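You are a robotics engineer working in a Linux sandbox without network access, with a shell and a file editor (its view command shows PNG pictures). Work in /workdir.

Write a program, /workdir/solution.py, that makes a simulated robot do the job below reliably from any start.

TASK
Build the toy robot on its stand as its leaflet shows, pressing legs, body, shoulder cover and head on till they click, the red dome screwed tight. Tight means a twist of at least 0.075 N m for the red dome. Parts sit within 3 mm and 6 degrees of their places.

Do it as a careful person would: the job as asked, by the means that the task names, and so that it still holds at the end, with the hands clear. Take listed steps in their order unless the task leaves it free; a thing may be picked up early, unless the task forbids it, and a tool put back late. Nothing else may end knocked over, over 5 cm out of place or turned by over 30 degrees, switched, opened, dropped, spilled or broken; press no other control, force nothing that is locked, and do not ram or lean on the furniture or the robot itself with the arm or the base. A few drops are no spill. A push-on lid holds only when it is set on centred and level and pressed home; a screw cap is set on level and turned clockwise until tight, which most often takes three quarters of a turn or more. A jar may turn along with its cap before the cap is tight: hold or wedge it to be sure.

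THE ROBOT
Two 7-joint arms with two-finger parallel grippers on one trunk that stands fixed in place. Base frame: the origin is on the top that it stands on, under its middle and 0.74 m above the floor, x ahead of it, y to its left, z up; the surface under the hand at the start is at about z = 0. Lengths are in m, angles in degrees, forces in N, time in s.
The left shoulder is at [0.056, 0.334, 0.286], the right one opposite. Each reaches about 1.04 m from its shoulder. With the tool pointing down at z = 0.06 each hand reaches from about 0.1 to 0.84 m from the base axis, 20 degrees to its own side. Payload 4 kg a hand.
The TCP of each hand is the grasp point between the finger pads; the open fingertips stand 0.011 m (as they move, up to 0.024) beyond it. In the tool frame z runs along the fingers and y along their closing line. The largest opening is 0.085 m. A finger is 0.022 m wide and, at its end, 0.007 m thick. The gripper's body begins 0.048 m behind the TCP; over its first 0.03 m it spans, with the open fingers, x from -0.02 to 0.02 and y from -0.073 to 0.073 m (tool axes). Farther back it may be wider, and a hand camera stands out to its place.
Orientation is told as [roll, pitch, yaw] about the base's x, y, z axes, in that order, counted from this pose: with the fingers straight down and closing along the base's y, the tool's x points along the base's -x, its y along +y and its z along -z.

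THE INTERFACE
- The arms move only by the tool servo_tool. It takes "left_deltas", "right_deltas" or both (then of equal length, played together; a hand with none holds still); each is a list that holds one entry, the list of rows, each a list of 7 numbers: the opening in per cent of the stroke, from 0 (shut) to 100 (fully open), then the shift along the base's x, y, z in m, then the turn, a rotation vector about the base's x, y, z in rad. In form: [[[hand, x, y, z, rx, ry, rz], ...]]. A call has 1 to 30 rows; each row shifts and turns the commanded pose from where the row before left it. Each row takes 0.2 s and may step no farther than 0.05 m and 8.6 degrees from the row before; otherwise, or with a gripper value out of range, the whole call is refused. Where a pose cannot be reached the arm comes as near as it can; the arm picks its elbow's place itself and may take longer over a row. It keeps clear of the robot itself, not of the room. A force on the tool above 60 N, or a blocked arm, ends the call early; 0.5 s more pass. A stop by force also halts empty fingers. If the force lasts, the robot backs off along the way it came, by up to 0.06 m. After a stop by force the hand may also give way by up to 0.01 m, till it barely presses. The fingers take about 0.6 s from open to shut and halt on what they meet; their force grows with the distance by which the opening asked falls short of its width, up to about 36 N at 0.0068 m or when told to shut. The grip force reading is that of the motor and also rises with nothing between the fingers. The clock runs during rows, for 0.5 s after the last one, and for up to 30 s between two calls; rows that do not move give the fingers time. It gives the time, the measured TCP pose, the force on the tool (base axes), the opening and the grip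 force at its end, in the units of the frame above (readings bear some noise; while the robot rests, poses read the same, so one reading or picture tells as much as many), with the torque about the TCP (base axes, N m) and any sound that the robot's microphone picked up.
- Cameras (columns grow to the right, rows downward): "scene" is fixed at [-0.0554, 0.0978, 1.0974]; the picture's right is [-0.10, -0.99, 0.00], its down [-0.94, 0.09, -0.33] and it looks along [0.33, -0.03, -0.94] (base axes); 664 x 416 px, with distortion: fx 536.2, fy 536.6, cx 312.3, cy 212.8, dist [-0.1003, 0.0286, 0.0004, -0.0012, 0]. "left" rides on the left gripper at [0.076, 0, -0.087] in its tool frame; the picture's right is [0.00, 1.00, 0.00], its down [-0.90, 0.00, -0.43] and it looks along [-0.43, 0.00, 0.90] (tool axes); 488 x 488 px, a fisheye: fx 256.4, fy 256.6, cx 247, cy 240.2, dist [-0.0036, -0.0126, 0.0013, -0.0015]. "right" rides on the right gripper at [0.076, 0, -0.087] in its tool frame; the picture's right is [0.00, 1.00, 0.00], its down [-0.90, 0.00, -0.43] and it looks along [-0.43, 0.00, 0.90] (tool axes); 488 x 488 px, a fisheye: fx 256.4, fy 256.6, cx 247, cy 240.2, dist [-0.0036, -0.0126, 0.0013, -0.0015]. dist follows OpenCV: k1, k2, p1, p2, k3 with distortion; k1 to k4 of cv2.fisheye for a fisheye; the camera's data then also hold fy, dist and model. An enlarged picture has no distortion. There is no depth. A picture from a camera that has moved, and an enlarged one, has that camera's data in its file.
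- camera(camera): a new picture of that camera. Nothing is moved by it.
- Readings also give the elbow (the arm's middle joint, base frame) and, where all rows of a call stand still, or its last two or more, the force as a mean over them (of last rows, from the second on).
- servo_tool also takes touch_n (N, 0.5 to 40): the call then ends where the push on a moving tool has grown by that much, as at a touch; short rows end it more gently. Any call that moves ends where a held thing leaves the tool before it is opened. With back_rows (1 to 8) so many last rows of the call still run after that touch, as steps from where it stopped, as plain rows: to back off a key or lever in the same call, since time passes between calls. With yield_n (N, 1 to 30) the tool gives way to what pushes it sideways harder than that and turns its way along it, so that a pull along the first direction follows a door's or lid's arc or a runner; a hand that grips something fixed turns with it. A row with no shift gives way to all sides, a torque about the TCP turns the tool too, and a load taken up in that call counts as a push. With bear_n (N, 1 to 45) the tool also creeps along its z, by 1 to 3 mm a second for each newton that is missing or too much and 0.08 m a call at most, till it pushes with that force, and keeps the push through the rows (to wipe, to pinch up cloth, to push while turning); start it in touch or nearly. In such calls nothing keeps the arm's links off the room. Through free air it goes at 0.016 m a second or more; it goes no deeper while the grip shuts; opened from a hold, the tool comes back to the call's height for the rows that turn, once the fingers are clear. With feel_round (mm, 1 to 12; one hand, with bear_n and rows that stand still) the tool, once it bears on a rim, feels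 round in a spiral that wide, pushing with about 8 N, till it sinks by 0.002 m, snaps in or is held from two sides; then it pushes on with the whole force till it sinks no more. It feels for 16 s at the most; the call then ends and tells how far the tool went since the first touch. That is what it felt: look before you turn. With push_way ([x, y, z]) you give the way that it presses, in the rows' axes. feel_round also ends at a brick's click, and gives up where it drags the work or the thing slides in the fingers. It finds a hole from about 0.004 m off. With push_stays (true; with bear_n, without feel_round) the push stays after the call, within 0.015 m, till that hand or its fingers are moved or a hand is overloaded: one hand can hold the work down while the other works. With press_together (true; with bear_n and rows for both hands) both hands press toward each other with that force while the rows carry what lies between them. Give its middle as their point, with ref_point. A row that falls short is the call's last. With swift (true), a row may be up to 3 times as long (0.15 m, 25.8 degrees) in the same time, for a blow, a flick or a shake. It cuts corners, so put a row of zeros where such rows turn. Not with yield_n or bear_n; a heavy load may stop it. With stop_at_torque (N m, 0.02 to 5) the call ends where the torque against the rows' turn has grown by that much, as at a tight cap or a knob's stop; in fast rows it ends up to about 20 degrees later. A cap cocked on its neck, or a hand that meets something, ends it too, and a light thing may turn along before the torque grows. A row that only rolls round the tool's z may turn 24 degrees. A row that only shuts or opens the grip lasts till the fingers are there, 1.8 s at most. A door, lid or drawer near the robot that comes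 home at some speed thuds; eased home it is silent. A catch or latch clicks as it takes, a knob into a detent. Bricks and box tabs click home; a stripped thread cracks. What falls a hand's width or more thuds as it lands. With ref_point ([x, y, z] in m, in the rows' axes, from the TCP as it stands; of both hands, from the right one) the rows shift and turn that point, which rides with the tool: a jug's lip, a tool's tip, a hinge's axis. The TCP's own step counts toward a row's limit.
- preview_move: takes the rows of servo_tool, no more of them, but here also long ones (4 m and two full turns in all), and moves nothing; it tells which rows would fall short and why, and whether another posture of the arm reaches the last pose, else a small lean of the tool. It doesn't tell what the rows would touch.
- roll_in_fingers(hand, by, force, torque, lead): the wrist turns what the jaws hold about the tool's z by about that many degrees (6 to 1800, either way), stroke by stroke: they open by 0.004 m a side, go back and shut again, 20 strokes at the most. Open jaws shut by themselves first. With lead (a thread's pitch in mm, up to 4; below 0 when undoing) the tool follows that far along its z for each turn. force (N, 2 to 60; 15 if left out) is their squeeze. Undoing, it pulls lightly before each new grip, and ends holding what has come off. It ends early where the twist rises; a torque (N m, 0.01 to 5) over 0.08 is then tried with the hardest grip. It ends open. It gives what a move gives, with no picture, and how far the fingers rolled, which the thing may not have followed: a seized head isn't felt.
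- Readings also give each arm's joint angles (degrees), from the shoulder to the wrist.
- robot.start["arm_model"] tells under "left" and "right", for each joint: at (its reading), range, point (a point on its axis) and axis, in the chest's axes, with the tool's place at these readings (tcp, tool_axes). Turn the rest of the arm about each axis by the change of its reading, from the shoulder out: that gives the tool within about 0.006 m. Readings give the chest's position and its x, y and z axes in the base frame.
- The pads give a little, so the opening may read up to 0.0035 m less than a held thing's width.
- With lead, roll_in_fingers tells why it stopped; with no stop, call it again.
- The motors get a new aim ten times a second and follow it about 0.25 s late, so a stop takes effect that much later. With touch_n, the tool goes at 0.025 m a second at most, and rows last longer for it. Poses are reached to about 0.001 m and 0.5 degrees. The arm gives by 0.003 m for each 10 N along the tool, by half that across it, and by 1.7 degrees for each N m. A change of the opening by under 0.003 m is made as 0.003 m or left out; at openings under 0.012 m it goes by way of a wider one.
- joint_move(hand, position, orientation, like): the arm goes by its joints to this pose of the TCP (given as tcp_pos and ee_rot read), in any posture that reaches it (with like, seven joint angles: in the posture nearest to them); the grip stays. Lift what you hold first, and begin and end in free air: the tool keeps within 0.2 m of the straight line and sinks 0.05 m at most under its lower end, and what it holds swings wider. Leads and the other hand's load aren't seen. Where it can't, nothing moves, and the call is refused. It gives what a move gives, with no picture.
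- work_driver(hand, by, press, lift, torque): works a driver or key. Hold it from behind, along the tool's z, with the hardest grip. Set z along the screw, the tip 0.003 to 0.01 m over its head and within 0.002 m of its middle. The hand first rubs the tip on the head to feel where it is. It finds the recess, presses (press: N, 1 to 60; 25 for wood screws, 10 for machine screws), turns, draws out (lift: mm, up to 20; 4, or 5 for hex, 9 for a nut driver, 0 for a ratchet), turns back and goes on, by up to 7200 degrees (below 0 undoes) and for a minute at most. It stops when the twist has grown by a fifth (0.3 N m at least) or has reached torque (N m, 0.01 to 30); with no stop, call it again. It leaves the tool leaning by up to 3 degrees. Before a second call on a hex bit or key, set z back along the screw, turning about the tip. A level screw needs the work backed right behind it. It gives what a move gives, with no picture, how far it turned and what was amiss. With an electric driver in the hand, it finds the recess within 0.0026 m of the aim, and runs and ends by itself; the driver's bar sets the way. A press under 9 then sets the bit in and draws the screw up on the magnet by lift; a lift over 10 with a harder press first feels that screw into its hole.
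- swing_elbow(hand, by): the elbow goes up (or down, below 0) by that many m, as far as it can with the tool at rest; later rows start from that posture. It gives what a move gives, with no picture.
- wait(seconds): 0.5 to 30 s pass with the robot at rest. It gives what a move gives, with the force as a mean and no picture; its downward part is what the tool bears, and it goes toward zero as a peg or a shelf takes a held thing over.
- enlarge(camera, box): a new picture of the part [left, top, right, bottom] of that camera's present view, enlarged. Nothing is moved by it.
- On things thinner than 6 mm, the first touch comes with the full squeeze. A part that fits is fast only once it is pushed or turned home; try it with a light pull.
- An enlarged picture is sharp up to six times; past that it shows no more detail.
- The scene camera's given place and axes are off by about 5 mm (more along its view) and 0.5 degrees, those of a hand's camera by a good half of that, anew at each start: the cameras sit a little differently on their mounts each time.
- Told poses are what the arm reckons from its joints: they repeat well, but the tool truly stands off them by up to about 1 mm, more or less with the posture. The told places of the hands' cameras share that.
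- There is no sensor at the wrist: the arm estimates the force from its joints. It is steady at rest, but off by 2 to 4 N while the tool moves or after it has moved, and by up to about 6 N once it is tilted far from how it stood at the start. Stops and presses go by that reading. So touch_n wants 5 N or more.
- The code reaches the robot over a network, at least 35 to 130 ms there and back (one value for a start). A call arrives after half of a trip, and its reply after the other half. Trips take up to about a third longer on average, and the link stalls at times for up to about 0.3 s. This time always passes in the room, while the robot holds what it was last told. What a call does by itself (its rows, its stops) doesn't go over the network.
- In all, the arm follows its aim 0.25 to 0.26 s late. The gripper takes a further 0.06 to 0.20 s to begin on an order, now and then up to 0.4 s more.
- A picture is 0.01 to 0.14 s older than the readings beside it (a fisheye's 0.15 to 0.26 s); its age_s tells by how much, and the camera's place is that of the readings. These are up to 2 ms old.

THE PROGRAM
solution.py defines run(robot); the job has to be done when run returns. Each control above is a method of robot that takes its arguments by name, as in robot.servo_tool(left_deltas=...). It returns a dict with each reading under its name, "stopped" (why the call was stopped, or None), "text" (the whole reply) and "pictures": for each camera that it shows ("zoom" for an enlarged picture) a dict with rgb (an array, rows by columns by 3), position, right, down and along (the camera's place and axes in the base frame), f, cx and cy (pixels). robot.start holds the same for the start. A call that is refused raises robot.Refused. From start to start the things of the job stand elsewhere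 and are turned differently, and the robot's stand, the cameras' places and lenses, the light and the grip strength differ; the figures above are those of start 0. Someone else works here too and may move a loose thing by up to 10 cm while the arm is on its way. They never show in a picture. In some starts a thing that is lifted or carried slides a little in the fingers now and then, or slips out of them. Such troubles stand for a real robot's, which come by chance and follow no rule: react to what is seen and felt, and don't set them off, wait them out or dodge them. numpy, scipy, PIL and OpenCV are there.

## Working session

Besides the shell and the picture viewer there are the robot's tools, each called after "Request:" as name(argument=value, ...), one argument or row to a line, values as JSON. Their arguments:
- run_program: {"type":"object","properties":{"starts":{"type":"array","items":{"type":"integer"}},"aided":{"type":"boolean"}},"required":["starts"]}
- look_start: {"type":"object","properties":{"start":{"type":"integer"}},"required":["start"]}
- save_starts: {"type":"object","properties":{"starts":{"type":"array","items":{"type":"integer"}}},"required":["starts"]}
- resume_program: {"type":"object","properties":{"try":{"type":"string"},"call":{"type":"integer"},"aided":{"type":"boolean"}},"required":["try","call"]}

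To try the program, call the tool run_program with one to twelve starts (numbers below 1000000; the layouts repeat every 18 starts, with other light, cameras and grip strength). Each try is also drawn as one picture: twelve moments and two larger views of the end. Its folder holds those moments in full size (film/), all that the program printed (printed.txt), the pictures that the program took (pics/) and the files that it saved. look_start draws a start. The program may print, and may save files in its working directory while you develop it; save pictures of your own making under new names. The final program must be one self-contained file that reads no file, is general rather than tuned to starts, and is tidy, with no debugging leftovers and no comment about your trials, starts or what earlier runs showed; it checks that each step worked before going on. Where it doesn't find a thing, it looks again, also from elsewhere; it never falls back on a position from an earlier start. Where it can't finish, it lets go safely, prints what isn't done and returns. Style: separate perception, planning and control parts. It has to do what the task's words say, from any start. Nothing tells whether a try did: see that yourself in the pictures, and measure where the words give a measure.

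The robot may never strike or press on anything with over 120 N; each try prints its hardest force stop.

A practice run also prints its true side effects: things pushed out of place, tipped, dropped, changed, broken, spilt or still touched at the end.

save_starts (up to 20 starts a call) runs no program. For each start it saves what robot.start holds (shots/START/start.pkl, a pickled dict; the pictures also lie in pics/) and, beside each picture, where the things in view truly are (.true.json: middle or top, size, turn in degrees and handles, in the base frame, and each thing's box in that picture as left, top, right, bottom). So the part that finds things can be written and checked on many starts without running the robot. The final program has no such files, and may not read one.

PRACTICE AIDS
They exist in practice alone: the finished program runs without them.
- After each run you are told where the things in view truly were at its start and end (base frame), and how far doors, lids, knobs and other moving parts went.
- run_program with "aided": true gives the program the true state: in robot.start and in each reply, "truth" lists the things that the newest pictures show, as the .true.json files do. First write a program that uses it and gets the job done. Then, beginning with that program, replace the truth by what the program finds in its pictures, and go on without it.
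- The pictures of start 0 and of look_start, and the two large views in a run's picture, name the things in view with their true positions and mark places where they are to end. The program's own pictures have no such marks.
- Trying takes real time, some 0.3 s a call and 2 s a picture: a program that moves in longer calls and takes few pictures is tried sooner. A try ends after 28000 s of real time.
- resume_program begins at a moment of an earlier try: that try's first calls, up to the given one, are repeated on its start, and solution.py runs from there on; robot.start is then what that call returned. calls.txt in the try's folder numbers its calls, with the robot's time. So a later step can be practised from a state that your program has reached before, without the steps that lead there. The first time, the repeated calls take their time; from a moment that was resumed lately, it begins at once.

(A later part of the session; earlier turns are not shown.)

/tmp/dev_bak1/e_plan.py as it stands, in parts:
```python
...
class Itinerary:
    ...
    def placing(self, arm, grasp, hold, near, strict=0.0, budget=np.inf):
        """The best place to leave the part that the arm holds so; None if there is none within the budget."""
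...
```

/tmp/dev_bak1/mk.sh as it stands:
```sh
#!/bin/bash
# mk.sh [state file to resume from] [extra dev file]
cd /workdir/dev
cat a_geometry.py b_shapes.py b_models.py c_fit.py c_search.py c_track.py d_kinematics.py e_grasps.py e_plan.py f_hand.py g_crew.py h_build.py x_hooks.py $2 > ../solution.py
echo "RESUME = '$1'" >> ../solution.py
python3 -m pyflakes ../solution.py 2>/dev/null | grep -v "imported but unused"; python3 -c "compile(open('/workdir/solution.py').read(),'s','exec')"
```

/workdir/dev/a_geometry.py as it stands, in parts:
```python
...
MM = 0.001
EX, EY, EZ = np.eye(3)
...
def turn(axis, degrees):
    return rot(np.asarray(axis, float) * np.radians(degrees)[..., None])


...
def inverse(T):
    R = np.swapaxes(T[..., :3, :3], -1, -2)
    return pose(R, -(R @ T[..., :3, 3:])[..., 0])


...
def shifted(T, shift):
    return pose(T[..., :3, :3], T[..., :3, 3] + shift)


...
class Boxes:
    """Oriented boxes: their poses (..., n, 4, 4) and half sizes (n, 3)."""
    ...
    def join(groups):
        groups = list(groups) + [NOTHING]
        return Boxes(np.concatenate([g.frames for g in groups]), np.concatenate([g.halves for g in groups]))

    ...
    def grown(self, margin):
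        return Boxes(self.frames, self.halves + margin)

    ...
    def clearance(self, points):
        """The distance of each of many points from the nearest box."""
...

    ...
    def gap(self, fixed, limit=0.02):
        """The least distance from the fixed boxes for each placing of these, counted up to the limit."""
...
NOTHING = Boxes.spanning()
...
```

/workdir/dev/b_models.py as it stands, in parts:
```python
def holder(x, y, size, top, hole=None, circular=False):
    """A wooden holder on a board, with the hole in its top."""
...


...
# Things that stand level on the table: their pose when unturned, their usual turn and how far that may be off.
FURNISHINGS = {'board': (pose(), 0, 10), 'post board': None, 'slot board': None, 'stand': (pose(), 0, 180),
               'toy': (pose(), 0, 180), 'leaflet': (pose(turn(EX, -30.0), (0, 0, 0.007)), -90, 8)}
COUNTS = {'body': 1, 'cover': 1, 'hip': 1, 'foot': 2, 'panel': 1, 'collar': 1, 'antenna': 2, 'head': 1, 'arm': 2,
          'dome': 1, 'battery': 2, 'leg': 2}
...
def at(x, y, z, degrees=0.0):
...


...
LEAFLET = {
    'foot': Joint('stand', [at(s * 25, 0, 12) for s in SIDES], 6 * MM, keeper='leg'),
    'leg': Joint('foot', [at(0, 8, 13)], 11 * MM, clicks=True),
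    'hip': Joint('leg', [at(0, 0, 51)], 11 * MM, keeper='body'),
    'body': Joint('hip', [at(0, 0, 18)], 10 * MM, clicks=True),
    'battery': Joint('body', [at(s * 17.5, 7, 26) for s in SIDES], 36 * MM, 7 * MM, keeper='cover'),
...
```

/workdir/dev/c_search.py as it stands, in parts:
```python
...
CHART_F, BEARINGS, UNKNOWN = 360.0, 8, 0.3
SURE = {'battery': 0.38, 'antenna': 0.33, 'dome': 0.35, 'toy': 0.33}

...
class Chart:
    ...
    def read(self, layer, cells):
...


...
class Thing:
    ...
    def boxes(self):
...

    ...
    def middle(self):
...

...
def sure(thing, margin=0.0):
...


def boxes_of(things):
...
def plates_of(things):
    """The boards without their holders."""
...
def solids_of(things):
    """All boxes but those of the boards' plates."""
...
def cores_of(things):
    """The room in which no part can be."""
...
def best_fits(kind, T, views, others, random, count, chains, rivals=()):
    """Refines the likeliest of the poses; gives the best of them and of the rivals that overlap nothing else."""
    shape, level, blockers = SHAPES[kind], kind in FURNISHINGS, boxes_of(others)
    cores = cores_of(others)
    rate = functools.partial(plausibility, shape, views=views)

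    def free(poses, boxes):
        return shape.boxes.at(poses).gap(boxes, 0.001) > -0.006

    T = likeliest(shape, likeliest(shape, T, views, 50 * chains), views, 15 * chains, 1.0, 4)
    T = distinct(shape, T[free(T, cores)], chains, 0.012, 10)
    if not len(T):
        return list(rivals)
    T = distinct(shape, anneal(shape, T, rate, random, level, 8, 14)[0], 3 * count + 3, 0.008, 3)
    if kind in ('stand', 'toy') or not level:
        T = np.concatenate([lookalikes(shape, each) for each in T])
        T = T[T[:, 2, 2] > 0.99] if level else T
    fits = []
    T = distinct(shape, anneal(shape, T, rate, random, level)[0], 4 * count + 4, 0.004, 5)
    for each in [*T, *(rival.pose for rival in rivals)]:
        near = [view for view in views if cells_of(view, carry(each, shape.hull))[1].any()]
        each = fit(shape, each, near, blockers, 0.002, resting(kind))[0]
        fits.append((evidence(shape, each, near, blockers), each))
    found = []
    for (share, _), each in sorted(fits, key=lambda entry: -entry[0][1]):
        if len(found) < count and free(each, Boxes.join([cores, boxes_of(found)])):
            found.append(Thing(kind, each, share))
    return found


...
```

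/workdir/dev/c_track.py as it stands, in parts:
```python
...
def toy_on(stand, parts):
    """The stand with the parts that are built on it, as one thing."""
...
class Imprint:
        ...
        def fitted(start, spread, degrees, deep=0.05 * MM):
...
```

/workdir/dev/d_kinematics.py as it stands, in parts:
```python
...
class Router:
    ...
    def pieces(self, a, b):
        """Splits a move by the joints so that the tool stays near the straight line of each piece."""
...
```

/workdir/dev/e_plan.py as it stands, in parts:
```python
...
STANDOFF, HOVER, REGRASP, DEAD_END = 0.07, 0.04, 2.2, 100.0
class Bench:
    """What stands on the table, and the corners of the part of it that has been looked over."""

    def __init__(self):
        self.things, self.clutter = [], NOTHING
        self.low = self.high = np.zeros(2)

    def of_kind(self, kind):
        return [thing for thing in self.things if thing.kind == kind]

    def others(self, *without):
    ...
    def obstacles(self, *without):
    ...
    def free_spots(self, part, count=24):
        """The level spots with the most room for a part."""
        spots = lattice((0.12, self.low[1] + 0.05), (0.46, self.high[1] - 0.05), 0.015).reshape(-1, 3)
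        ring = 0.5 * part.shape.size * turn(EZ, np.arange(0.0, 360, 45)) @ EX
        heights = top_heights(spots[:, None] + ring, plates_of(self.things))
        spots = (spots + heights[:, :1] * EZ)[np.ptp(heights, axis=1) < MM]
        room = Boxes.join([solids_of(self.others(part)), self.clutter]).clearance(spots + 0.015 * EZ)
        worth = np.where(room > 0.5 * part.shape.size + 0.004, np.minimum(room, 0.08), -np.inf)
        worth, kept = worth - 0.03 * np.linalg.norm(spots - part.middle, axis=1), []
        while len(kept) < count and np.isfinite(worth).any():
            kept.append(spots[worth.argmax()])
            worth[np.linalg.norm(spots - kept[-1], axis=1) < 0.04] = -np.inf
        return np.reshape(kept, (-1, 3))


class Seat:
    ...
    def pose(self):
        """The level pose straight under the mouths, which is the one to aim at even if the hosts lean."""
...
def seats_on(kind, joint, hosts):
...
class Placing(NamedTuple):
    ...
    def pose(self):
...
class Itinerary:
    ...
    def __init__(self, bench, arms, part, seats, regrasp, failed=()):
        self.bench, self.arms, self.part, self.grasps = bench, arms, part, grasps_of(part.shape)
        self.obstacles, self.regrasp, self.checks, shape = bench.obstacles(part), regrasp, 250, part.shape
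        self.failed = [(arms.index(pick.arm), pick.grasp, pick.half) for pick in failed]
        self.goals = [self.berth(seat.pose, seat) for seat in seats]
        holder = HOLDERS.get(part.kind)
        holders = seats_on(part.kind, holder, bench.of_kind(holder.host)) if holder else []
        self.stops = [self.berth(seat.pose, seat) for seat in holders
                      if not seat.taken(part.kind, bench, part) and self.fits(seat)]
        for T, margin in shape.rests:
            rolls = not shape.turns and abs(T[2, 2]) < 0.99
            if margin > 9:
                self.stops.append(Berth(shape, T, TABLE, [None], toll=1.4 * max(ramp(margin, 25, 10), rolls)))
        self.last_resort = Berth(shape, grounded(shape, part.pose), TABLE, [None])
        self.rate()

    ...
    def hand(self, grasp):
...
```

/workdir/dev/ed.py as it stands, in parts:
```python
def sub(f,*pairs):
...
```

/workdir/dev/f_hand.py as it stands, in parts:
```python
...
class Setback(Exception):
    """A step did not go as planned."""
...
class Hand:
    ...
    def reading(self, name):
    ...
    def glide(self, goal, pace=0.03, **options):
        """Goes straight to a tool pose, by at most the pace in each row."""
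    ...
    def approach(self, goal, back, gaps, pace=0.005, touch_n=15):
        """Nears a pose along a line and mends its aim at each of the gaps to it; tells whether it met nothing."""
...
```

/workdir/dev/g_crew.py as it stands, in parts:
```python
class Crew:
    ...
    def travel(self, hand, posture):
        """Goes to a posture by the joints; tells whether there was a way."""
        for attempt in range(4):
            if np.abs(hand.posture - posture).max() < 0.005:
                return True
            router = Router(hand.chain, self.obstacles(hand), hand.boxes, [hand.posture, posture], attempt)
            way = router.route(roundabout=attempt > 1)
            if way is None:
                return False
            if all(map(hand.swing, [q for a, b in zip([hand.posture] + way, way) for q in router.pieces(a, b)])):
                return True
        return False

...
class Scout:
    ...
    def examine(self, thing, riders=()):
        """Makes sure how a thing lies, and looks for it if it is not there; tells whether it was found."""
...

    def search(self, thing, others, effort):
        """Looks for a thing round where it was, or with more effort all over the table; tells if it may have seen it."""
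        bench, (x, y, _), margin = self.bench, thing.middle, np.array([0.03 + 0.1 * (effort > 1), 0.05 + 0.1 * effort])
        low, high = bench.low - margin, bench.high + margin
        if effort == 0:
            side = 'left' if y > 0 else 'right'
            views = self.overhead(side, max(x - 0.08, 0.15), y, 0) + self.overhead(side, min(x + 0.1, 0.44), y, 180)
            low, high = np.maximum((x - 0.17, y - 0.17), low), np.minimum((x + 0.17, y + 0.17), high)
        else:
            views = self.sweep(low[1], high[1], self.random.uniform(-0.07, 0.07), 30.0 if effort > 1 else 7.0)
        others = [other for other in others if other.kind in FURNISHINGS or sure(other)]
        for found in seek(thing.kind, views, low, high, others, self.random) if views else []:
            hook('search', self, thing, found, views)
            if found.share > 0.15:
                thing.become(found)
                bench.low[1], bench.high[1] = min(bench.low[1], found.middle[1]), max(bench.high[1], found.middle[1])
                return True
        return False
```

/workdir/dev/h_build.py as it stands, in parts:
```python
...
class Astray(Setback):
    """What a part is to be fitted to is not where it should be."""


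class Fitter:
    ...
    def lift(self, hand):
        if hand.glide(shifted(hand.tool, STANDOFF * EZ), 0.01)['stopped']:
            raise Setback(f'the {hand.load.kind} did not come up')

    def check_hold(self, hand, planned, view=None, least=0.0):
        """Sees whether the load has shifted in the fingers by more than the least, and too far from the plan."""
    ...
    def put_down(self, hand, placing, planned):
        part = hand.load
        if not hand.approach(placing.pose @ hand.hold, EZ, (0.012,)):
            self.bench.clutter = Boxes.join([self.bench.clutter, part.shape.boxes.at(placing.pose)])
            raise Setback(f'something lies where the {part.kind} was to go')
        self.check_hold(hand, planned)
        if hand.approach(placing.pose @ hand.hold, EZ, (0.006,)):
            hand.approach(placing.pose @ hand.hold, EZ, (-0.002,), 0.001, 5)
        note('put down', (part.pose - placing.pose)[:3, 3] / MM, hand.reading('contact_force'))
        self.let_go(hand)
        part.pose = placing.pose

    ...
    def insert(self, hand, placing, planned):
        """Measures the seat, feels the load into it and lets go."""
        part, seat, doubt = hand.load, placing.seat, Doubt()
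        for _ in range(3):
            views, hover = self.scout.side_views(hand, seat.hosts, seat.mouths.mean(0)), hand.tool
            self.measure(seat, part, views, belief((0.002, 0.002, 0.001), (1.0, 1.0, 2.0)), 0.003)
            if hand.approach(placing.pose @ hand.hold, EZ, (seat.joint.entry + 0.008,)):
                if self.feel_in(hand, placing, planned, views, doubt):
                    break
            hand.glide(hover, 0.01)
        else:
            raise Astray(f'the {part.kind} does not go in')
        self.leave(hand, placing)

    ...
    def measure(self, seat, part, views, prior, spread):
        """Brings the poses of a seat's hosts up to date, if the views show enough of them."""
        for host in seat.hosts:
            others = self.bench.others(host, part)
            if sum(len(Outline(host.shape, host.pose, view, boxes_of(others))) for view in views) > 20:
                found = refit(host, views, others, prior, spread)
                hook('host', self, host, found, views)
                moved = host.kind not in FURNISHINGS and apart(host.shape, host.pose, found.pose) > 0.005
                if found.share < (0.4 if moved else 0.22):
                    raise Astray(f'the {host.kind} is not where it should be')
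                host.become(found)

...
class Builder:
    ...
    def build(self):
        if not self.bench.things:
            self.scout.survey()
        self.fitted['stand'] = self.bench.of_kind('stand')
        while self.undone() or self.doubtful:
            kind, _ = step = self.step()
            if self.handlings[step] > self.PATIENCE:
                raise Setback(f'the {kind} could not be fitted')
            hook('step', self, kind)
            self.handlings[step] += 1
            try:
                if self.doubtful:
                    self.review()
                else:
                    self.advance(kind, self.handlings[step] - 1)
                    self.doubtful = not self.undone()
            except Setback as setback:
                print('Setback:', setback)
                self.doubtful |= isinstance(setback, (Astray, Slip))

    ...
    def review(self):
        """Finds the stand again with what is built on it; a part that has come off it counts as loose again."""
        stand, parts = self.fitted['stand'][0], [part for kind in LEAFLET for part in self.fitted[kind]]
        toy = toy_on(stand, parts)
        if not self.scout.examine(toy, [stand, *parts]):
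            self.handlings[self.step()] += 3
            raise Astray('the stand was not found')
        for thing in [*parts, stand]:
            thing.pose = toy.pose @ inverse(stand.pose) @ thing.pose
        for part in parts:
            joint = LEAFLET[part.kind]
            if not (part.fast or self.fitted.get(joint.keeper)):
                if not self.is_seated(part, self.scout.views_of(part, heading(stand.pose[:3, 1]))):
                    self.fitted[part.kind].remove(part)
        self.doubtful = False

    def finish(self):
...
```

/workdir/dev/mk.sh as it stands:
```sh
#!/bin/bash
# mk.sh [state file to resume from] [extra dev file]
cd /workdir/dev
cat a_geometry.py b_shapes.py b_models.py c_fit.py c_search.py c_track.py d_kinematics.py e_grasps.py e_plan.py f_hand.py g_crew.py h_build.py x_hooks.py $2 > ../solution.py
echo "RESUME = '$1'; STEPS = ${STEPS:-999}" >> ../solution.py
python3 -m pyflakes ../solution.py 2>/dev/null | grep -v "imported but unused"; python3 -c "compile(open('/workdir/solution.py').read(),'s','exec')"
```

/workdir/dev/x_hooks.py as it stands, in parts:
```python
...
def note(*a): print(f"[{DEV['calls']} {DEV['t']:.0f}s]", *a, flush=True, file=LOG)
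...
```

```bash
cd /workdir/dev; sed -n 95,258p d_kinematics.py
```

```text
        q = q.copy()
        for step in range(steps + 1):
            points, axes, T = self.forward(q)
            E = goals[..., :3, :3] @ T[:, :3, :3].transpose(0, 2, 1)
            spin = np.stack([E[:, 2, 1] - E[:, 1, 2], E[:, 0, 2] - E[:, 2, 0], E[:, 1, 0] - E[:, 0, 1]], 1) / 2
            error = np.c_[goals[..., :3, 3] - T[:, :3, 3], 0.3 * spin]
            if step < steps:
                J = np.concatenate([np.cross(axes, T[:, None, :3, 3] - points), 0.3 * axes], 2)
                q += (J @ np.linalg.solve(J.transpose(0, 2, 1) @ J + 1e-5 * np.eye(6), error[..., None]))[..., 0]
        return q, (np.linalg.norm(error, axis=1) < 0.001) & (angle(E) < 5)

    def slack(self, q):
        """How far the postures are from the nearest joint limit, in degrees."""
        return np.degrees(np.minimum(q - self.low, self.high - q).min(-1))

    def postures(self, goals, slack=5.0):
        """Elbow-up postures for tool poses (n, 4, 4): the index of the pose, the posture and its awkwardness."""
        def euler(M):
            bend = np.arccos(np.clip(M[..., 2, 2], -1, 1))
            first, last = np.arctan2(M[..., 1, 2], M[..., 0, 2]), np.arctan2(M[..., 2, 1], -M[..., 2, 0])
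            return np.stack([first, bend, last], -1), np.stack([first + np.pi, -bend, last + np.pi], -1)

        upper, lower = self.points[3, 2] - self.points[1, 2], self.points[5, 2] - self.points[3, 2]
        reach = goals[:, :3, 3] - goals[:, :3, 2] * (self.tool[2, 3] - self.points[5, 2]) - self.shoulder
        span = np.maximum(np.linalg.norm(reach, axis=1), 1e-6)
        elbow = np.arccos(np.clip((span ** 2 - upper ** 2 - lower ** 2) / (2 * upper * lower), -1, 1))
        lift = np.arccos(np.clip((span ** 2 + upper ** 2 - lower ** 2) / (2 * upper * span), -1, 1))
        along = unit(reach)
        y = (rot(along[:, None] * self.SWIVELS[:, None]) @ unit(np.cross(EZ, along))[:, None, :, None])[..., 0]
        z = (rot(-y * lift[:, None, None]) @ along[:, None, :, None])[..., 0]
        R_upper = np.stack([np.cross(y, z), y, z], -1)
        R_lower = R_upper @ rot(EY * elbow[:, None])[:, None]
        R_wrist = np.swapaxes(R_lower, -1, -2) @ (goals[:, :3, :3] @ self.tool[:3, :3].T)[:, None]
        bend = np.broadcast_to(elbow[:, None, None], y.shape[:2] + (1,))
        q = np.stack([np.concatenate([euler(R_upper)[0], bend, wrist], -1) for wrist in euler(R_wrist)], 2)
        q = (q * self.signs + np.pi) % (2 * np.pi) - np.pi
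        index, swivel, branch = np.nonzero(self.slack(q) > slack)
        q, reached = self.solve(goals[index], q[index, swivel, branch], 3)
        keep = reached & (self.slack(q) > slack)
        awkward = (np.abs(self.SWIVELS[swivel]) + 0.06 * np.maximum(20 - self.slack(q), 0)
                   + ramp(np.degrees(q[:, 5]), 20, 0) + 0.5 * np.maximum(np.abs(q[:, 4]) - 1.5, 0))
        return index[keep], q[keep], awkward[keep]

    def follow(self, q, goals):
        """The postures along a row of near tool poses, or None where a joint would run out."""
        way = [q]
        for goal in goals:
            step, reached = self.solve(goal, way[-1][None], 3)
            if not reached[0] or self.slack(step[0]) < min(2.5, self.slack(q) - 0.2):
                return None
            way.append(step[0])
        return np.array(way)

    def spheres(self, points):
        return np.concatenate([points[:, a, None] + np.linspace(0, 1, count)[:, None]
                               * (points[:, b] - points[:, a])[:, None] for a, b, count, _ in self.LINKS], 1)

    def boxes(self, q):
        """The arm in this posture as an obstacle for the other arm, with the gap that the robot keeps between them."""
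        points, _, tool = self.forward(q[None])
        links = [rod(points[0, a], points[0, b], 0.047 + ARM_GAP) for a, b, _, _ in self.LINKS]
        return Boxes.join(links + [rod(self.shoulder * (1 - EZ), self.shoulder, 0.047 + ARM_GAP),
                                   hand_boxes(STROKE).grown(ARM_GAP).at(tool[0])])

    def room(self, q, obstacles, hand=None):
        """For postures (n, 7): the least gap of the arm from the obstacles, and that of the hand if it is given."""
        points, _, tools = self.forward(q)
        spheres = self.spheres(points)
        tall = obstacles[obstacles.highest() > min(spheres[..., 2].min(initial=1.0) - 0.1, 0.5)]
        gaps = (tall.clearance(spheres.reshape(-1, 3)).reshape(spheres.shape[:2]) - self.radii).min(-1) - 0.005
        gaps = np.minimum(gaps, (self.column.distances(spheres[:, 10:])[..., 0] - self.radii[10:]).min(-1) - 0.01)
        wrist = carry(tools, [(0, 0, -0.04), (0, 0, -0.11), (0.07, 0, -0.1), (0.05, 0, -0.15), (0, 0, -0.18)])
        fold = np.linalg.norm(wrist[:, :, None] - spheres[:, None, :9], axis=-1).min((1, 2)) - 0.115
        gaps = np.minimum(gaps, fold)
        if hand is not None:
            gaps = np.minimum(gaps, hand.at(tools).gap(Boxes.join([obstacles, self.column.grown(0.01)]), 0.04))
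        return gaps


class Router:
    """Finds ways in joint space on which the arm, the hand and its load keep clear."""

    def __init__(self, chain, obstacles, hand, ends, seed=0):
        self.chain, self.obstacles, self.hand = chain, obstacles, hand
        self.ends, self.end_gaps = np.array(ends), chain.room(np.array(ends), obstacles, hand)
        self.random = np.random.default_rng(seed)

    def clear(self, q):
        """Two and a half centimetres are kept, less only close to an end of the way that has less."""
        away = np.linalg.norm(q[:, None] - self.ends, axis=-1)
        wanted = np.minimum((np.minimum(self.end_gaps, 0.015) - 0.003 + 0.04 * away).min(1), 0.025)
        return self.chain.room(q, self.obstacles, self.hand) > wanted

    def passable(self, a, b):
        q = np.linspace(a, b, int(np.linalg.norm(b - a) / 0.04) + 3)
        return self.clear(q[::5]).all() and self.clear(q).all()

    def raised(self, q):
        """Postures near q with the tool higher up."""
        tool, found = self.chain.forward(q[None])[2][0], []
        for way in (EZ, unit(EZ - 0.5 * EX), unit(EZ - tool[:3, 2])):
            steps = [q]
            for height in np.arange(0.03, 0.25, 0.03):
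                step = self.chain.follow(steps[-1], [shifted(tool, way * height)])
                if step is None:
                    break
                steps.append(step[-1])
            found += steps[2::3]
        return [v for v in found if self.passable(q, v)][:5]

    def route(self, roundabout=False):
        """The postures to pass, from after the first end to the last; None if no way is found."""
        start, goal = self.ends
        if not roundabout and self.passable(start, goal):
            return [goal]
        firsts, lasts = [[]] + [[v] for v in self.raised(start)], [[]] + [[v] for v in self.raised(goal)]
        ways = sorted(([start] + a + b + [goal] for a in firsts for b in lasts if a or b), key=self.length)
        for way in [] if roundabout else ways:
            if all(self.passable(a, b) for a, b in zip(way[:3], way[1:])):
                return way[1:]
        return self.search([[start] + a for a in firsts], [[goal] + b for b in lasts], roundabout)

    @staticmethod
    def length(way):
        return np.abs(np.diff(way, axis=0)).max(1).sum() + 0.3 * len(way)

    def waypoints(self, count=150):
        """Easy postures with the tool high over the table and pointing nearly down."""
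        places = self.chain.forward(self.ends)[2][:, :3, 3]
        low, high = (0.15, places[:, 1].min() - 0.1, 0.2), (0.45, places[:, 1].max() + 0.1, 0.45)
        R = turn(EZ, self.random.uniform(0, 360, count)) @ rot(self.random.normal(size=(count, 3)) * 0.25) @ TOOL_DOWN
        _, q, awkward = self.chain.postures(pose(R, self.random.uniform(low, high, (count, 3))), 10.0)
        q = q[awkward < 0.6]
        return q[self.clear(q)]

    def search(self, from_start, from_goal, roundabout):
        """Grows a tree of ways from each end through easy postures until the two meet."""
        for q in sorted(self.waypoints(), key=lambda q: self.length([self.ends[0], q, self.ends[1]]))[:60]:
            links = []
            for tree in (from_start, from_goal):
                nearest = sorted(tree, key=lambda way: np.linalg.norm(way[-1] - q))[:3]
                links.append(next((way + [q] for way in nearest if self.passable(way[-1], q)), None))
                tree += links[-1:] if links[-1] else []
            if all(links):
                way = links[0] + links[1][-2::-1]
                return (way if roundabout else self.shorten(way))[1:]
        return None

    def shorten(self, way):
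        k = 1
        while k < len(way) - 1:
            if self.passable(way[k - 1], way[k + 1]):
                del way[k]
            else:
                k += 1
        return way

    def pieces(self, a, b):
        """Splits a move by the joints so that the tool stays near the straight line of each piece."""
        places = self.chain.forward(np.linspace(a, b, 21))[2][:, :3, 3]
        stray = np.linalg.norm(places - np.linspace(places[0], places[-1], 21), axis=1).max()
        if stray < 0.12 and places[:, 2].min() > places[[0, -1], 2].min() - 0.03:
            return [b]
        return self.pieces(a, (a + b) / 2) + self.pieces((a + b) / 2, b)
```

```bash
cd /workdir/dev; cat ed.py; cat > /tmp/e1.py <<'EOF'
exec(open('ed.py').read())
sub('b_models.py', """FURNISHINGS = {'board': (pose(), 0, 10), 'post board': None, 'slot board': None, 'stand': (pose(), 0, 180),
               'toy': (pose(), 0, 180), 'leaflet': (pose(turn(EX, -30.0), (0, 0, 0.007)), -90, 8)}""",
"""FURNISHINGS = {'board': (pose(), 0, 10), 'leaflet': (pose(turn(EX, -30.0), (0, 0, 0.007)), -90, 8),
               **dict.fromkeys(('post board', 'slot board', 'stand', 'toy'), (pose(), 0, 180))}""")
sub('c_search.py', "SURE = {'battery': 0.38, 'antenna': 0.33, 'dome': 0.35, 'toy': 0.33}",
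 "SURE = {'battery': 0.38, 'antenna': 0.33, 'dome': 0.35, 'toy': 0.33, 'post board': 0.33, 'slot board': 0.33}")
sub('c_search.py', """    cores = cores_of(others)
    rate =""", """    cores = plates_of(others) if level else cores_of(others)
    rate =""")
sub('c_search.py', "    if kind in ('stand', 'toy') or not level:\n", "    if kind not in ('board', 'leaflet'):\n")
sub('e_plan.py', """        self.things, self.clutter = [], NOTHING
""", """        self.things, self.clutter, self.bumps, self.astray = [], NOTHING, NOTHING, []
""")
sub('e_plan.py', """        room = Boxes.join([solids_of(self.others(part)), self.clutter]).clearance(spots + 0.015 * EZ)
""", """        taken = [solids_of(self.others(part)), self.clutter, self.bumps, boxes_of(self.astray).grown(0.1)]
        room = Boxes.join(taken).clearance(spots + 0.015 * EZ)
""")
sub('e_plan.py', '''    """What stands on the table, and the corners of the part of it that has been looked over."""
''', '''    """What stands on the table, what has been felt there or is astray, and the corners of what was looked over."""
''')
sub('h_build.py', """        part = hand.load
        if not hand.approach(placing.pose @ hand.hold, EZ, (0.012,)):
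            self.bench.clutter = Boxes.join([self.bench.clutter, part.shape.boxes.at(placing.pose)])
            raise Setback(f'something lies where the {part.kind} was to go')
        self.check_hold(hand, planned)
        if hand.approach(placing.pose @ hand.hold, EZ, (0.006,)):
            hand.approach(placing.pose @ hand.hold, EZ, (-0.002,), 0.001, 5)
        note('put down', (part.pose - placing.pose)[:3, 3] / MM, hand.reading('contact_force'))
""", """        part = hand.load
        if hand.approach(placing.pose @ hand.hold, EZ, (0.012,)):
            self.check_hold(hand, planned)
            if hand.approach(placing.pose @ hand.hold, EZ, (0.006,)):
                hand.approach(placing.pose @ hand.hold, EZ, (-0.002,), 0.001, 5)
        note('put down', (part.pose - placing.pose)[:3, 3] / MM, hand.reading('contact_force'))
        if (part.pose - placing.pose)[2, 3] > 0.008:
            self.bench.bumps = Boxes.join([self.bench.bumps, part.shape.boxes.at(placing.pose)])
            raise Astray(f'something lies where the {part.kind} was to go')
""")
sub('h_build.py', """            hand.glide(hover, 0.01)
        else:
""", """            hand.glide(hover, 0.01)
            self.check_hold(hand, planned)
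        else:
""")
sub('h_build.py', """                if found.share < (0.4 if moved else 0.22):
""", """                if found.share < (0.4 if moved else 0.22):
                    self.bench.astray = [host] if host.kind in FURNISHINGS else self.bench.of_kind('stand')
""")
sub('h_build.py', '''    """What a part is to be fitted to is not where it should be."""''', '''    """Something is not where it should be."""''')
sub('h_build.py', """        self.fitted['stand'] = self.bench.of_kind('stand')
""", """        self.fitted['stand'] = self.bench.of_kind('stand')
        self.doubtful |= not sure(self.fitted['stand'][0])
""")
sub('h_build.py', """        stand, parts = self.fitted['stand'][0], [part for kind in LEAFLET for part in self.fitted[kind]]
        toy = toy_on(stand, parts)
""", """        stand, parts = self.fitted['stand'][0], [part for kind in LEAFLET for part in self.fitted[kind]]
        for board in self.bench.astray:
            if board is not stand:
                self.scout.follow_board(board)
        toy = toy_on(stand, parts)
""")
sub('h_build.py', """                    self.fitted[part.kind].remove(part)
        self.doubtful = False
""", """                    self.fitted[part.kind].remove(part)
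        self.doubtful, self.bench.astray = False, []
""")
sub('g_crew.py', """    def search(self, thing, others, effort):
""", """    def follow_board(self, board):
        \"\"\"Finds a board again that has been moved; the parts on it are taken to have gone along.\"\"\"
        plate, back = plates_of([board]).grown(0.1 * EZ), inverse(board.pose)
        riders = [part for part in self.bench.things if part.kind in COUNTS and plate.clearance(part.middle[None]) < 0]
        board.share = 0.1
        self.examine(board, riders)
        for part in riders:
            part.pose = board.pose @ back @ part.pose

    def search(self, thing, others, effort):
""")
sub('e_plan.py', """        holders = seats_on(part.kind, holder, bench.of_kind(holder.host)) if holder else []
""", """        boards = [board for board in bench.things if holder and board.kind == holder.host and board.share]
        holders = seats_on(part.kind, holder, boards) if holder else []
""")
sub('g_crew.py', """            if way is None:
                return False
            if all(map(hand.swing, [q for a, b in zip([hand.posture] + way, way) for q in router.pieces(a, b)])):
""", """            legs = zip([hand.posture] + way, way) if way else ()
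            if way and all(map(hand.swing, [q for a, b in legs for q in router.pieces(a, b)])):
""")
EOF
python3 /tmp/e1.py; grep -n "def clearance" -A8 a_geometry.py; grep -n "def distances" -A8 a_geometry.py; cat t_plan.py | head -40
```

```text
def sub(f,*pairs):
    f='/workdir/dev/'+f; s=open(f).read()
    for a,b in zip(pairs[::2],pairs[1::2]):
        assert s.count(a)==1,(f,a,s.count(a)); s=s.replace(a,b)
    open(f,'w').write(s)
def between(f,a,b,new):
    f='/workdir/dev/'+f; s=open(f).read(); i=s.index(a); j=s.index(b,i) if b else len(s); open(f,'w').write(s[:i]+new+s[j:])
135:    def clearance(self, points):
136-        """The distance of each of many points from the nearest box."""
137-        return in_batches(lambda some: self.distances(some).min(-1, initial=1.0), points)
138-
139-    def hide(self, points, eye):
140-        """Which of the points (n, 3) the boxes hide from an eye."""
141-        middle = points.mean(0)
142-        reach = np.linalg.norm(points - middle, axis=1).max()
143-        near = self[self.distances(np.linspace(middle, eye, 25)).min(0) < reach + 0.01]
128:    def distances(self, points):
129-        """Signed distances (..., n) of the points (..., 3) from each box."""
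130-        R, p = self.frames[:, :3, :3], self.frames[:, :3, 3]
131-        local = (points @ R.transpose(1, 0, 2).reshape(3, -1)).reshape(points.shape[:-1] + p.shape)
132-        beyond = np.abs(local - np.einsum('ni,nij->nj', p, R)) - self.halves
133-        return np.linalg.norm(np.maximum(beyond, 0), axis=-1) + np.minimum(beyond.max(-1), 0)
134-
135-    def clearance(self, points):
136-        """The distance of each of many points from the nearest box."""
exec(open('/workdir/dev/t_detect.py').read().split("if __na"+"me__")[0])
S0=pickle.load(open('/workdir/shots/0/start.pkl','rb'))
def bench_of(st):
    b=Bench(); b.things=[Thing(*x) for x in pickle.load(open(f'/tmp/det{st}.pkl','rb')) if x[2]>.4 or x[0] not in COUNTS]
    y=[x.middle[1] for x in b.things[:3]]; b.low,b.high=np.array((0.02,min(y)-.24)),np.array((0.53,max(y)+.24))
    if not os.path.exists(f'/tmp/cloth{st}.pkl'):
        vs=calibrated(st)[0]; c=find_cloths(vs,b.low,b.high,b.things); pickle.dump((c.frames,c.halves),open(f'/tmp/cloth{st}.pkl','wb'))
    b.clutter=Boxes(*pickle.load(open(f'/tmp/cloth{st}.pkl','rb')))
    ant=max(b.of_kind('antenna'),key=lambda t:t.middle[0]).middle
    b.things.append(Thing('leaflet',pose(turn(EZ,-90.),(ant[0]+0.1,ant[1]+0.3,0))@FURNISHINGS['leaflet'][0]))
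    return b
if __name__=='__main__':
  chains={s:Chain(S0['arm_model'][s],S0['chest position']) for s in ('left','right')}; arms=[Arm(s,chains) for s in chains]
  for k in COUNTS: grasps_of(SHAPES[k])
  for st in map(int,sys.argv[1:]):
    b=bench_of(st); t0=time.time(); fitted={'stand':b.of_kind('stand')}; msg=[]; active='left'
    post={s:np.radians(S0[s+'_joint angles']) for s in chains}
    for kind,joint in LEAFLET.items():
        fitted[kind]=[]; seats=seats_on(kind,joint,fitted[joint.host])
        while seats:
            loose=[t for t in b.of_kind(kind) if t not in fitted[kind]]; m=kind[:3]+':'
            if not loose: part=Thing(kind,np.eye(4)); b.things.append(part); m+='missing'; pick=None
            for n in range(5):
                for part in loose:
                    it=Itinerary(b,arms,part,seats,REGRASP+n); pick=it.pick(part.pose,post,active)
                    if pick: break
                if not pick: m+='FAIL!!'; pickle.dump(([(t.kind,t.pose,t.share) for t in b.things],(b.clutter.frames,b.clutter.halves),b.low,b.high,{k:[b.things.index(t) for t in v] for k,v in fitted.items()},b.things.index(part)),open(f'/tmp/fail_{st}_{kind}.pkl','wb')); break
                loose=[part]; active=pick.arm.side; pl=pick.placing; post[active]=pl.posture
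                m+=f"{active[0]}{slant(-(pick.pose@pick.hold)[:3,2]):.0f}>{slant(-(pl.pose@pick.hold)[:3,2]):.0f}w{it.grasps.widths[pick.grasp]*1000:.0f}"+(f'd{pl.drop*1000:.0f}' if pl.drop else '')
                part.pose=pl.pose
                if pl.seat in seats: break
                m+='[H]' if pl.seat else '[T]'
            seat=pl.seat if pick and pl.seat in seats else seats[0]
            part.pose=seat.pose; seats.remove(seat); fitted[kind].append(part); msg.append(m)
    print(st,f'{time.time()-t0:.0f}s',' '.join(m for m in msg if '[' in m or '!' in m or 'miss' in m),flush=True)
```

```bash
cd /workdir/dev; ls ../runs/038_start208/*.pkl | grep state; STEPS=5 ./mk.sh /workdir/runs/038_start208/state_183.pkl
```

```text
../runs/038_start208/state_130.pkl
../runs/038_start208/state_183.pkl
../runs/038_start208/state_389.pkl
../runs/038_start208/state_617.pkl
../runs/038_start208/state_840.pkl
```

Request:
resume_program(
  try="038_start208",
  call=183,
  aided=true,
)

```text
start 208: the program ran to its end; ended at 694 s after 284 calls; force stops 0; side effects: none; picture: runs/039_start208/film.png
truly, at the start (base frame, m): robot stand middle [0.292, 0.04, 0.009], turned -96.0 degrees; robot foot middle [0.201, 0.149, 0.017], turned 79.0 degrees; robot foot middle [0.214, 0.259, 0.021], turned 118.0 degrees; robot hip block middle [0.363, 0.237, 0.023], turned -101.0 degrees; green battery middle [0.319, 0.316, 0.034], turned 67.0 degrees; green battery middle [0.47, 0.389, 0.007], turned 86.0 degrees; robot chest panel middle [0.172, 0.364, 0.009], turned 128.0 degrees; robot arm middle [0.295, -0.194, 0.02], turned 43.0 degrees; robot arm middle [0.382, -0.321, 0.018], turned 25.0 degrees; robot collar middle [0.449, -0.216,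 0.012], turned -20.0 degrees; robot antenna middle [0.414, -0.127, 0.037], turned -90.0 degrees; robot antenna middle [0.379, -0.197, 0.037], turned -90.0 degrees; robot leg middle [0.31, 0.215, 0.02], turned -5.0 degrees; robot leg middle [0.448, 0.232, 0.011], turned 18.0 degrees; robot body middle [0.393, 0.345, 0.044], turned -93.0 degrees; robot shoulder cover middle [0.165, -0.085, 0.021], turned 129.0 degrees
truly, at the end (base frame, m): robot stand middle [0.389, 0.053, 0.009], turned -100.0 degrees; robot foot middle [0.393, 0.077, 0.024], turned -100.0 degrees; robot foot middle [0.384, 0.028, 0.024], turned -99.0 degrees; robot hip block middle [0.363, 0.237, 0.023], turned -101.0 degrees; green battery middle [0.319, 0.316, 0.034], turned 67.0 degrees; green battery middle [0.47, 0.389, 0.007], turned 86.0 degrees; robot chest panel middle [0.172, 0.364, 0.009], turned 128.0 degrees; robot arm middle [0.295, -0.194, 0.02], turned 43.0 degrees; robot arm middle [0.382, -0.321, 0.018], turned 25.0 degrees; robot collar middle [0.449, -0.216, 0.012], turned -20.0 degrees; robot antenna middle [0.414, -0.127, 0.037], turned -90.0 degrees; robot antenna middle [0.379, -0.197, 0.037], turned -90.0 degrees; robot leg middle [0.401, 0.076, 0.056], turned -99.0 degrees; robot leg middle [0.448, 0.232, 0.011], turned 78.0 degrees; robot body middle [0.393, 0.345, 0.044], turned -93.0 degrees; robot shoulder cover middle [0.165, -0.085, 0.021], turned 129.0 degrees
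Given up: enough
Not done: leg, hip, body, battery, panel, cover, arm, collar, head, dome, antenna
END cpu 31 foot(1,-0,0 t0 y0) foot(0,-1,0 t0 y1) leg(0,-0,0 t0 y1) leg(-162,19,-45 t90 y-2) hip(-177,-66,-67 t0 y-1) body(-288,-52,-85 t0 y7) battery(-229,-130,-111 t0) battery(-327,6,-138 t90) panel(-269,-241,-120 t90 y-42) cover(175,-205,-156 t0 y-41) arm(204,-58,-97 t92 y-37) arm(314,50,-99 t99 y35) collar(254,98,-169 t26) antenna(151,48,-203 t0) antenna(226,26,-203 t0)
```

```bash
cd /workdir/dev; grep -v "follow\|eased" ../runs/039_start208/log.txt | cut -c1-160 | head -12; STEPS=9 ./mk.sh /workdir/runs/038_start201/state_1283.pkl
```

```text
[183 0s] ===== foot cpu 1 rss 88 now 88
[196 312s] examine toy 10 2 [12.78 28.38  0.  ] [-0.   -0.   -0.97] share 0.10
[211 346s] search toy 11 2 [ 81.68 -14.06  -0.  ] [ -0.    -0.   179.48] share 0.56
[224 361s] examine toy 12 2 [0.33 0.54 0.  ] [ 0.   -0.   -0.01] share 0.42
[224 361s] ===== foot cpu 8 rss 203 now 156
[231 380s] examine foot 13 2 [-0.16  0.96 18.97] [-0.67  0.22 -1.62] share 0.66 truth-est [ 0.05 -1.42 -0.97] tilt 0 yaw -151.0
[243 403s] take foot 14 3 [-0.56 -0.33 -0.1 ] [ 0.46 -1.01  0.94] share 0.69 truth-est [ 0.61 -1.09 -0.87] tilt 0 yaw -151.0 left tilt 1 w 32
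[248 410s] gripped 0.032 0.032 [-0.38 -0.14  0.35] [ 0.12 -0.15  0.21]
[250 411s] hold foot 15 [0.06 0.07 0.07] [-0.    0.   -0.01] share 0.65 truth-est [ 0.48 -0.1  -0.81] tilt 0 yaw -151.0
[252 417s] placing stand [384.9   29.19  12.  ] drop 0 tilt 0
[254 418s] hold foot 16 [ 0.42 -0.52  0.29] [-0.03  0.31  0.46] share 0.89 truth-est [ 0.62 -0.41 -0.52] tilt 1 yaw -100.0
[262 425s] host stand 17 2 [-0.66 -0.62  1.24] [-0.23 -1.11  0.05] share 0.67 truth-est [ 0.53 -0.21 -1.24] tilt 0 yaw -100.0
```

Request:
resume_program(
  try="038_start201",
  call=1283,
  aided=true,
)

```text
start 201: the program ran to its end; ended at 2420 s after 420 calls; force stops 0; side effects: none; picture: runs/040_start201/film.png
truly, at the start (base frame, m): robot stand middle [0.231, 0.547, 0.009], turned -19.0 degrees; robot foot middle [0.246, 0.667, 0.021], turned 4.0 degrees; robot foot middle [0.195, 0.811, 0.018], turned -66.0 degrees; robot hip block middle [0.406, 0.668, 0.023], turned 75.0 degrees; green battery middle [0.464, 0.838, 0.025], turned -10.0 degrees; green battery middle [0.187, 0.742, 0.025], turned -101.0 degrees; robot chest panel middle [0.166, 0.887, 0.009], turned 28.0 degrees; robot arm middle [0.343, 0.258, 0.02], turned 99.0 degrees; robot arm middle [0.435, 0.434, 0.017], turned -126.0 degrees; robot collar middle [0.465, 0.178, 0.005], turned -98.0 degrees; robot antenna middle [0.41, 0.375, 0.037], turned -90.0 degrees; robot antenna middle [0.375, 0.305, 0.037], turned -90.0 degrees; robot leg middle [0.301, 0.797, 0.02], turned 23.0 degrees; robot leg middle [0.367, 0.753, 0.02], turned 53.0 degrees; robot body middle [0.459, 0.932, 0.033], turned 41.0 degrees; robot shoulder cover middle [0.246, 0.413, 0.03], turned -136.0 degrees
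truly, at the end (base frame, m): robot stand middle [0.231, 0.547, 0.009], turned -19.0 degrees; robot foot middle [0.208, 0.555, 0.024], turned -19.0 degrees; robot foot middle [0.255, 0.539, 0.024], turned -19.0 degrees; robot hip block middle [0.235, 0.554, 0.09], turned 160.0 degrees; green battery middle [0.22, 0.567, 0.145], turned 81.0 degrees; green battery middle [0.247, 0.552, 0.173], turned 169.0 degrees; robot chest panel middle [0.222, 0.522, 0.129], turned -20.0 degrees; robot arm middle [0.285, 0.535, 0.117], turned -20.0 degrees; robot arm middle [0.146, 0.976, 0.01], turned 30.0 degrees; robot collar middle [0.465, 0.178, 0.005], turned -98.0 degrees; robot antenna middle [0.409, 0.384, 0.037], turned -89.0 degrees; robot antenna middle [0.376, 0.314, 0.037], turned -88.0 degrees; robot leg middle [0.257, 0.546, 0.056], turned 71.0 degrees; robot leg middle [0.21, 0.562, 0.056], turned 162.0 degrees; robot body middle [0.233, 0.552, 0.129], turned -20.0 degrees; robot shoulder cover middle [0.218, 0.555, 0.191], turned -31.0 degrees
Setback: the arm slid in the fingers
Setback: the arm slipped out of the fingers
Setback: the arm does not go in
Setback: the arm does not go in
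Given up: enough
Not done: arm, collar, head, dome, antenna
END cpu 70 foot(1,0,0 t0 y0) foot(0,0,0 t0 y0) leg(-0,-0,0 t0 y0) leg(0,-1,0 t0 y1) hip(2,-0,-0 t0 y-1) body(0,0,0 t0 y-1) battery(1,0,-0 t2) battery(-4,-5,28 t20) panel(-0,-0,0 t2 y-1) cover(-15,-5,14 t30 y-12) arm(-0,-2,0 t3 y-1) arm(-165,370,-107 t76 y-41) collar(341,-281,-176 t0) antenna(200,-104,-203 t0) antenna(191,-181,-203 t0)
```

```bash
cd /workdir/dev; cat > /tmp/e2.py <<'EOF'
exec(open('ed.py').read())
sub('h_build.py', """        if hand.glide(shifted(hand.tool, STANDOFF * EZ), 0.01)['stopped']:
""", """        \"\"\"Raises the load, and goes on while that brings it clear of something close by.\"\"\"
        tools = shifted(hand.tool, np.arange(STANDOFF, 0.135, 0.01)[:, None] * EZ)
        gaps = hand.boxes.at(tools).gap(self.crew.obstacles(hand), 0.02)
        enough = np.r_[(gaps[:-1] > 0.015) | (np.diff(gaps) < -0.0005), True]
        if hand.glide(tools[enough.argmax()], 0.01)['stopped']:
""")
sub('d_kinematics.py', """        wanted = np.minimum((np.minimum(self.end_gaps, 0.015) - 0.003 + 0.04 * away).min(1), 0.025)
""", """        at_ends = np.minimum(self.end_gaps, 0.015) - np.clip(self.end_gaps / 2, 0.001, 0.003)
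        wanted = np.minimum((at_ends + 0.04 * away).min(1), 0.025)
""", """        q = np.linspace(a, b, int(np.linalg.norm(b - a) / 0.04) + 3)
""", """        length = np.linalg.norm(b - a)
        close = np.array([0.005, 0.012, 0.025]) / max(length, 0.05)
        q = a + np.r_[np.linspace(0, 1, int(length / 0.04) + 3), close, 1 - close][:, None] * (b - a)
""")
EOF
python3 /tmp/e2.py; sed -n 85,188p a_geometry.py; ls /tmp/det*.pkl | head -30
```

```text
        axis = np.cross(a, EX if abs(a[0]) < 0.9 else EY)
    return rot(unit(axis) * np.arccos(np.clip(a @ b, -1, 1)))


def in_batches(function, rows):
    """The function of many rows, worked out for a thousand at a time to spare memory."""
    return np.concatenate([function(some) for some in np.array_split(rows, len(rows) // 1000 + 1)])


class Boxes:
    """Oriented boxes: their poses (..., n, 4, 4) and half sizes (n, 3)."""

    def __init__(self, frames, halves):
        self.frames, self.halves = np.asarray(frames, float), np.asarray(halves, float)

    @staticmethod
    def spanning(*spans):
        """Upright boxes, each given as x0, x1, y0, y1, z0, z1."""
        spans = np.array(spans, float).reshape(-1, 3, 2)
        return Boxes(pose(p=spans.mean(2)), np.abs(spans[..., 1] - spans[..., 0]) / 2)

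    @staticmethod
    def join(groups):
        groups = list(groups) + [NOTHING]
        return Boxes(np.concatenate([g.frames for g in groups]), np.concatenate([g.halves for g in groups]))

    def __getitem__(self, index):
        return Boxes(self.frames[index], self.halves[index])

    def at(self, T):
        return Boxes(T[..., None, :, :] @ self.frames, self.halves)

    def grown(self, margin):
        return Boxes(self.frames, self.halves + margin)

    def corners(self):
        signs = np.array(list(itertools.product((-1, 1), repeat=3)))
        points = carry(self.frames, signs * self.halves[:, None])
        return points.reshape(points.shape[:-3] + (-1, 3))

    def highest(self):
        return self.frames[..., 2, 3] + (np.abs(self.frames[..., 2, :3]) * self.halves).sum(-1)

    def distances(self, points):
        """Signed distances (..., n) of the points (..., 3) from each box."""
        R, p = self.frames[:, :3, :3], self.frames[:, :3, 3]
        local = (points @ R.transpose(1, 0, 2).reshape(3, -1)).reshape(points.shape[:-1] + p.shape)
        beyond = np.abs(local - np.einsum('ni,nij->nj', p, R)) - self.halves
        return np.linalg.norm(np.maximum(beyond, 0), axis=-1) + np.minimum(beyond.max(-1), 0)

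    def clearance(self, points):
        """The distance of each of many points from the nearest box."""
        return in_batches(lambda some: self.distances(some).min(-1, initial=1.0), points)

    def hide(self, points, eye):
        """Which of the points (n, 3) the boxes hide from an eye."""
        middle = points.mean(0)
        reach = np.linalg.norm(points - middle, axis=1).max()
        near = self[self.distances(np.linspace(middle, eye, 25)).min(0) < reach + 0.01]
        R, p = near.frames[:, :3, :3], near.frames[:, :3, 3]
        axes, shape = R.transpose(1, 0, 2).reshape(3, -1), (len(points),) + p.shape
        starts = (points @ axes).reshape(shape) - np.einsum('ni,nij->nj', p, R)
        return crossed(starts, ((eye - points) @ axes).reshape(shape), near.halves).any(1)

    def gap(self, fixed, limit=0.02):
        """The least distance from the fixed boxes for each placing of these, counted up to the limit."""
        count, radii = len(self.halves), np.linalg.norm(self.halves, axis=1) + limit
        placings = self.frames.reshape(-1, count, 4, 4)
        least = np.full(len(placings), float(limit))
        for first in range(0, len(placings) if len(fixed.halves) else 0, 150):
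            frames = placings[first:first + 150]
            centres = frames[..., :3, 3]
            middle = centres.mean((0, 1))
            near = fixed[fixed.distances(middle) < (np.linalg.norm(centres - middle, axis=-1) + radii).max()]
            if len(near.halves):
                i, j, k = np.nonzero(near.distances(centres) < radii[:, None])
                np.minimum.at(least, first + i, box_gaps(frames[i, j], self.halves[j], near.frames[k], near.halves[k]))
        return least.reshape(self.frames.shape[:-3])


NOTHING = Boxes.spanning()


def box_gaps(A, a, B, b):
    """The gaps between pairs of boxes along their best separating axes; below zero they overlap."""
    At = A[:, :3, :3].transpose(0, 2, 1)
    R, t = At @ B[:, :3, :3], (At @ (B[:, :3, 3:] - A[:, :3, 3:]))[..., 0]
    S = np.abs(R)
    gaps = np.maximum((np.abs(t) - a - (S * b[:, None]).sum(2)).max(1),
                      (np.abs((R * t[..., None]).sum(1)) - b - (S * a[..., None]).sum(1)).max(1))
    for i, j in itertools.product(range(3), repeat=2):
        k, l, m, n = (i + 1) % 3, (i + 2) % 3, (j + 1) % 3, (j + 2) % 3
        length = np.sqrt(np.maximum(1 - R[:, i, j] ** 2, 1e-12))
        gap = (np.abs(t[:, l] * R[:, k, j] - t[:, k] * R[:, l, j]) - a[:, k] * S[:, l, j] - a[:, l] * S[:, k, j]
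               - b[:, m] * S[:, i, n] - b[:, n] * S[:, i, m])
        gaps = np.where(length > 0.02, np.maximum(gaps, gap / length), gaps)
    return gaps


def crossed(starts, ways, halves):
    """Whether the stretches from the starts along the ways pass through all slabs at once."""
    scale = 1 / np.where(np.abs(ways) < 1e-9, 1e-9, ways)
    middle, reach = -starts * scale, np.abs(halves * scale)
    return np.maximum((middle - reach).max(-1), 0) < np.minimum((middle + reach).min(-1), 1)
/tmp/det0.pkl
/tmp/det1.pkl
/tmp/det2.pkl
/tmp/det24.pkl
/tmp/det25.pkl
/tmp/det26.pkl
/tmp/det27.pkl
/tmp/det28.pkl
/tmp/det29.pkl
/tmp/det3.pkl
/tmp/det30.pkl
/tmp/det31.pkl
/tmp/det32.pkl
/tmp/det33.pkl
/tmp/det34.pkl
/tmp/det35.pkl
/tmp/det4.pkl
/tmp/det5.pkl
```

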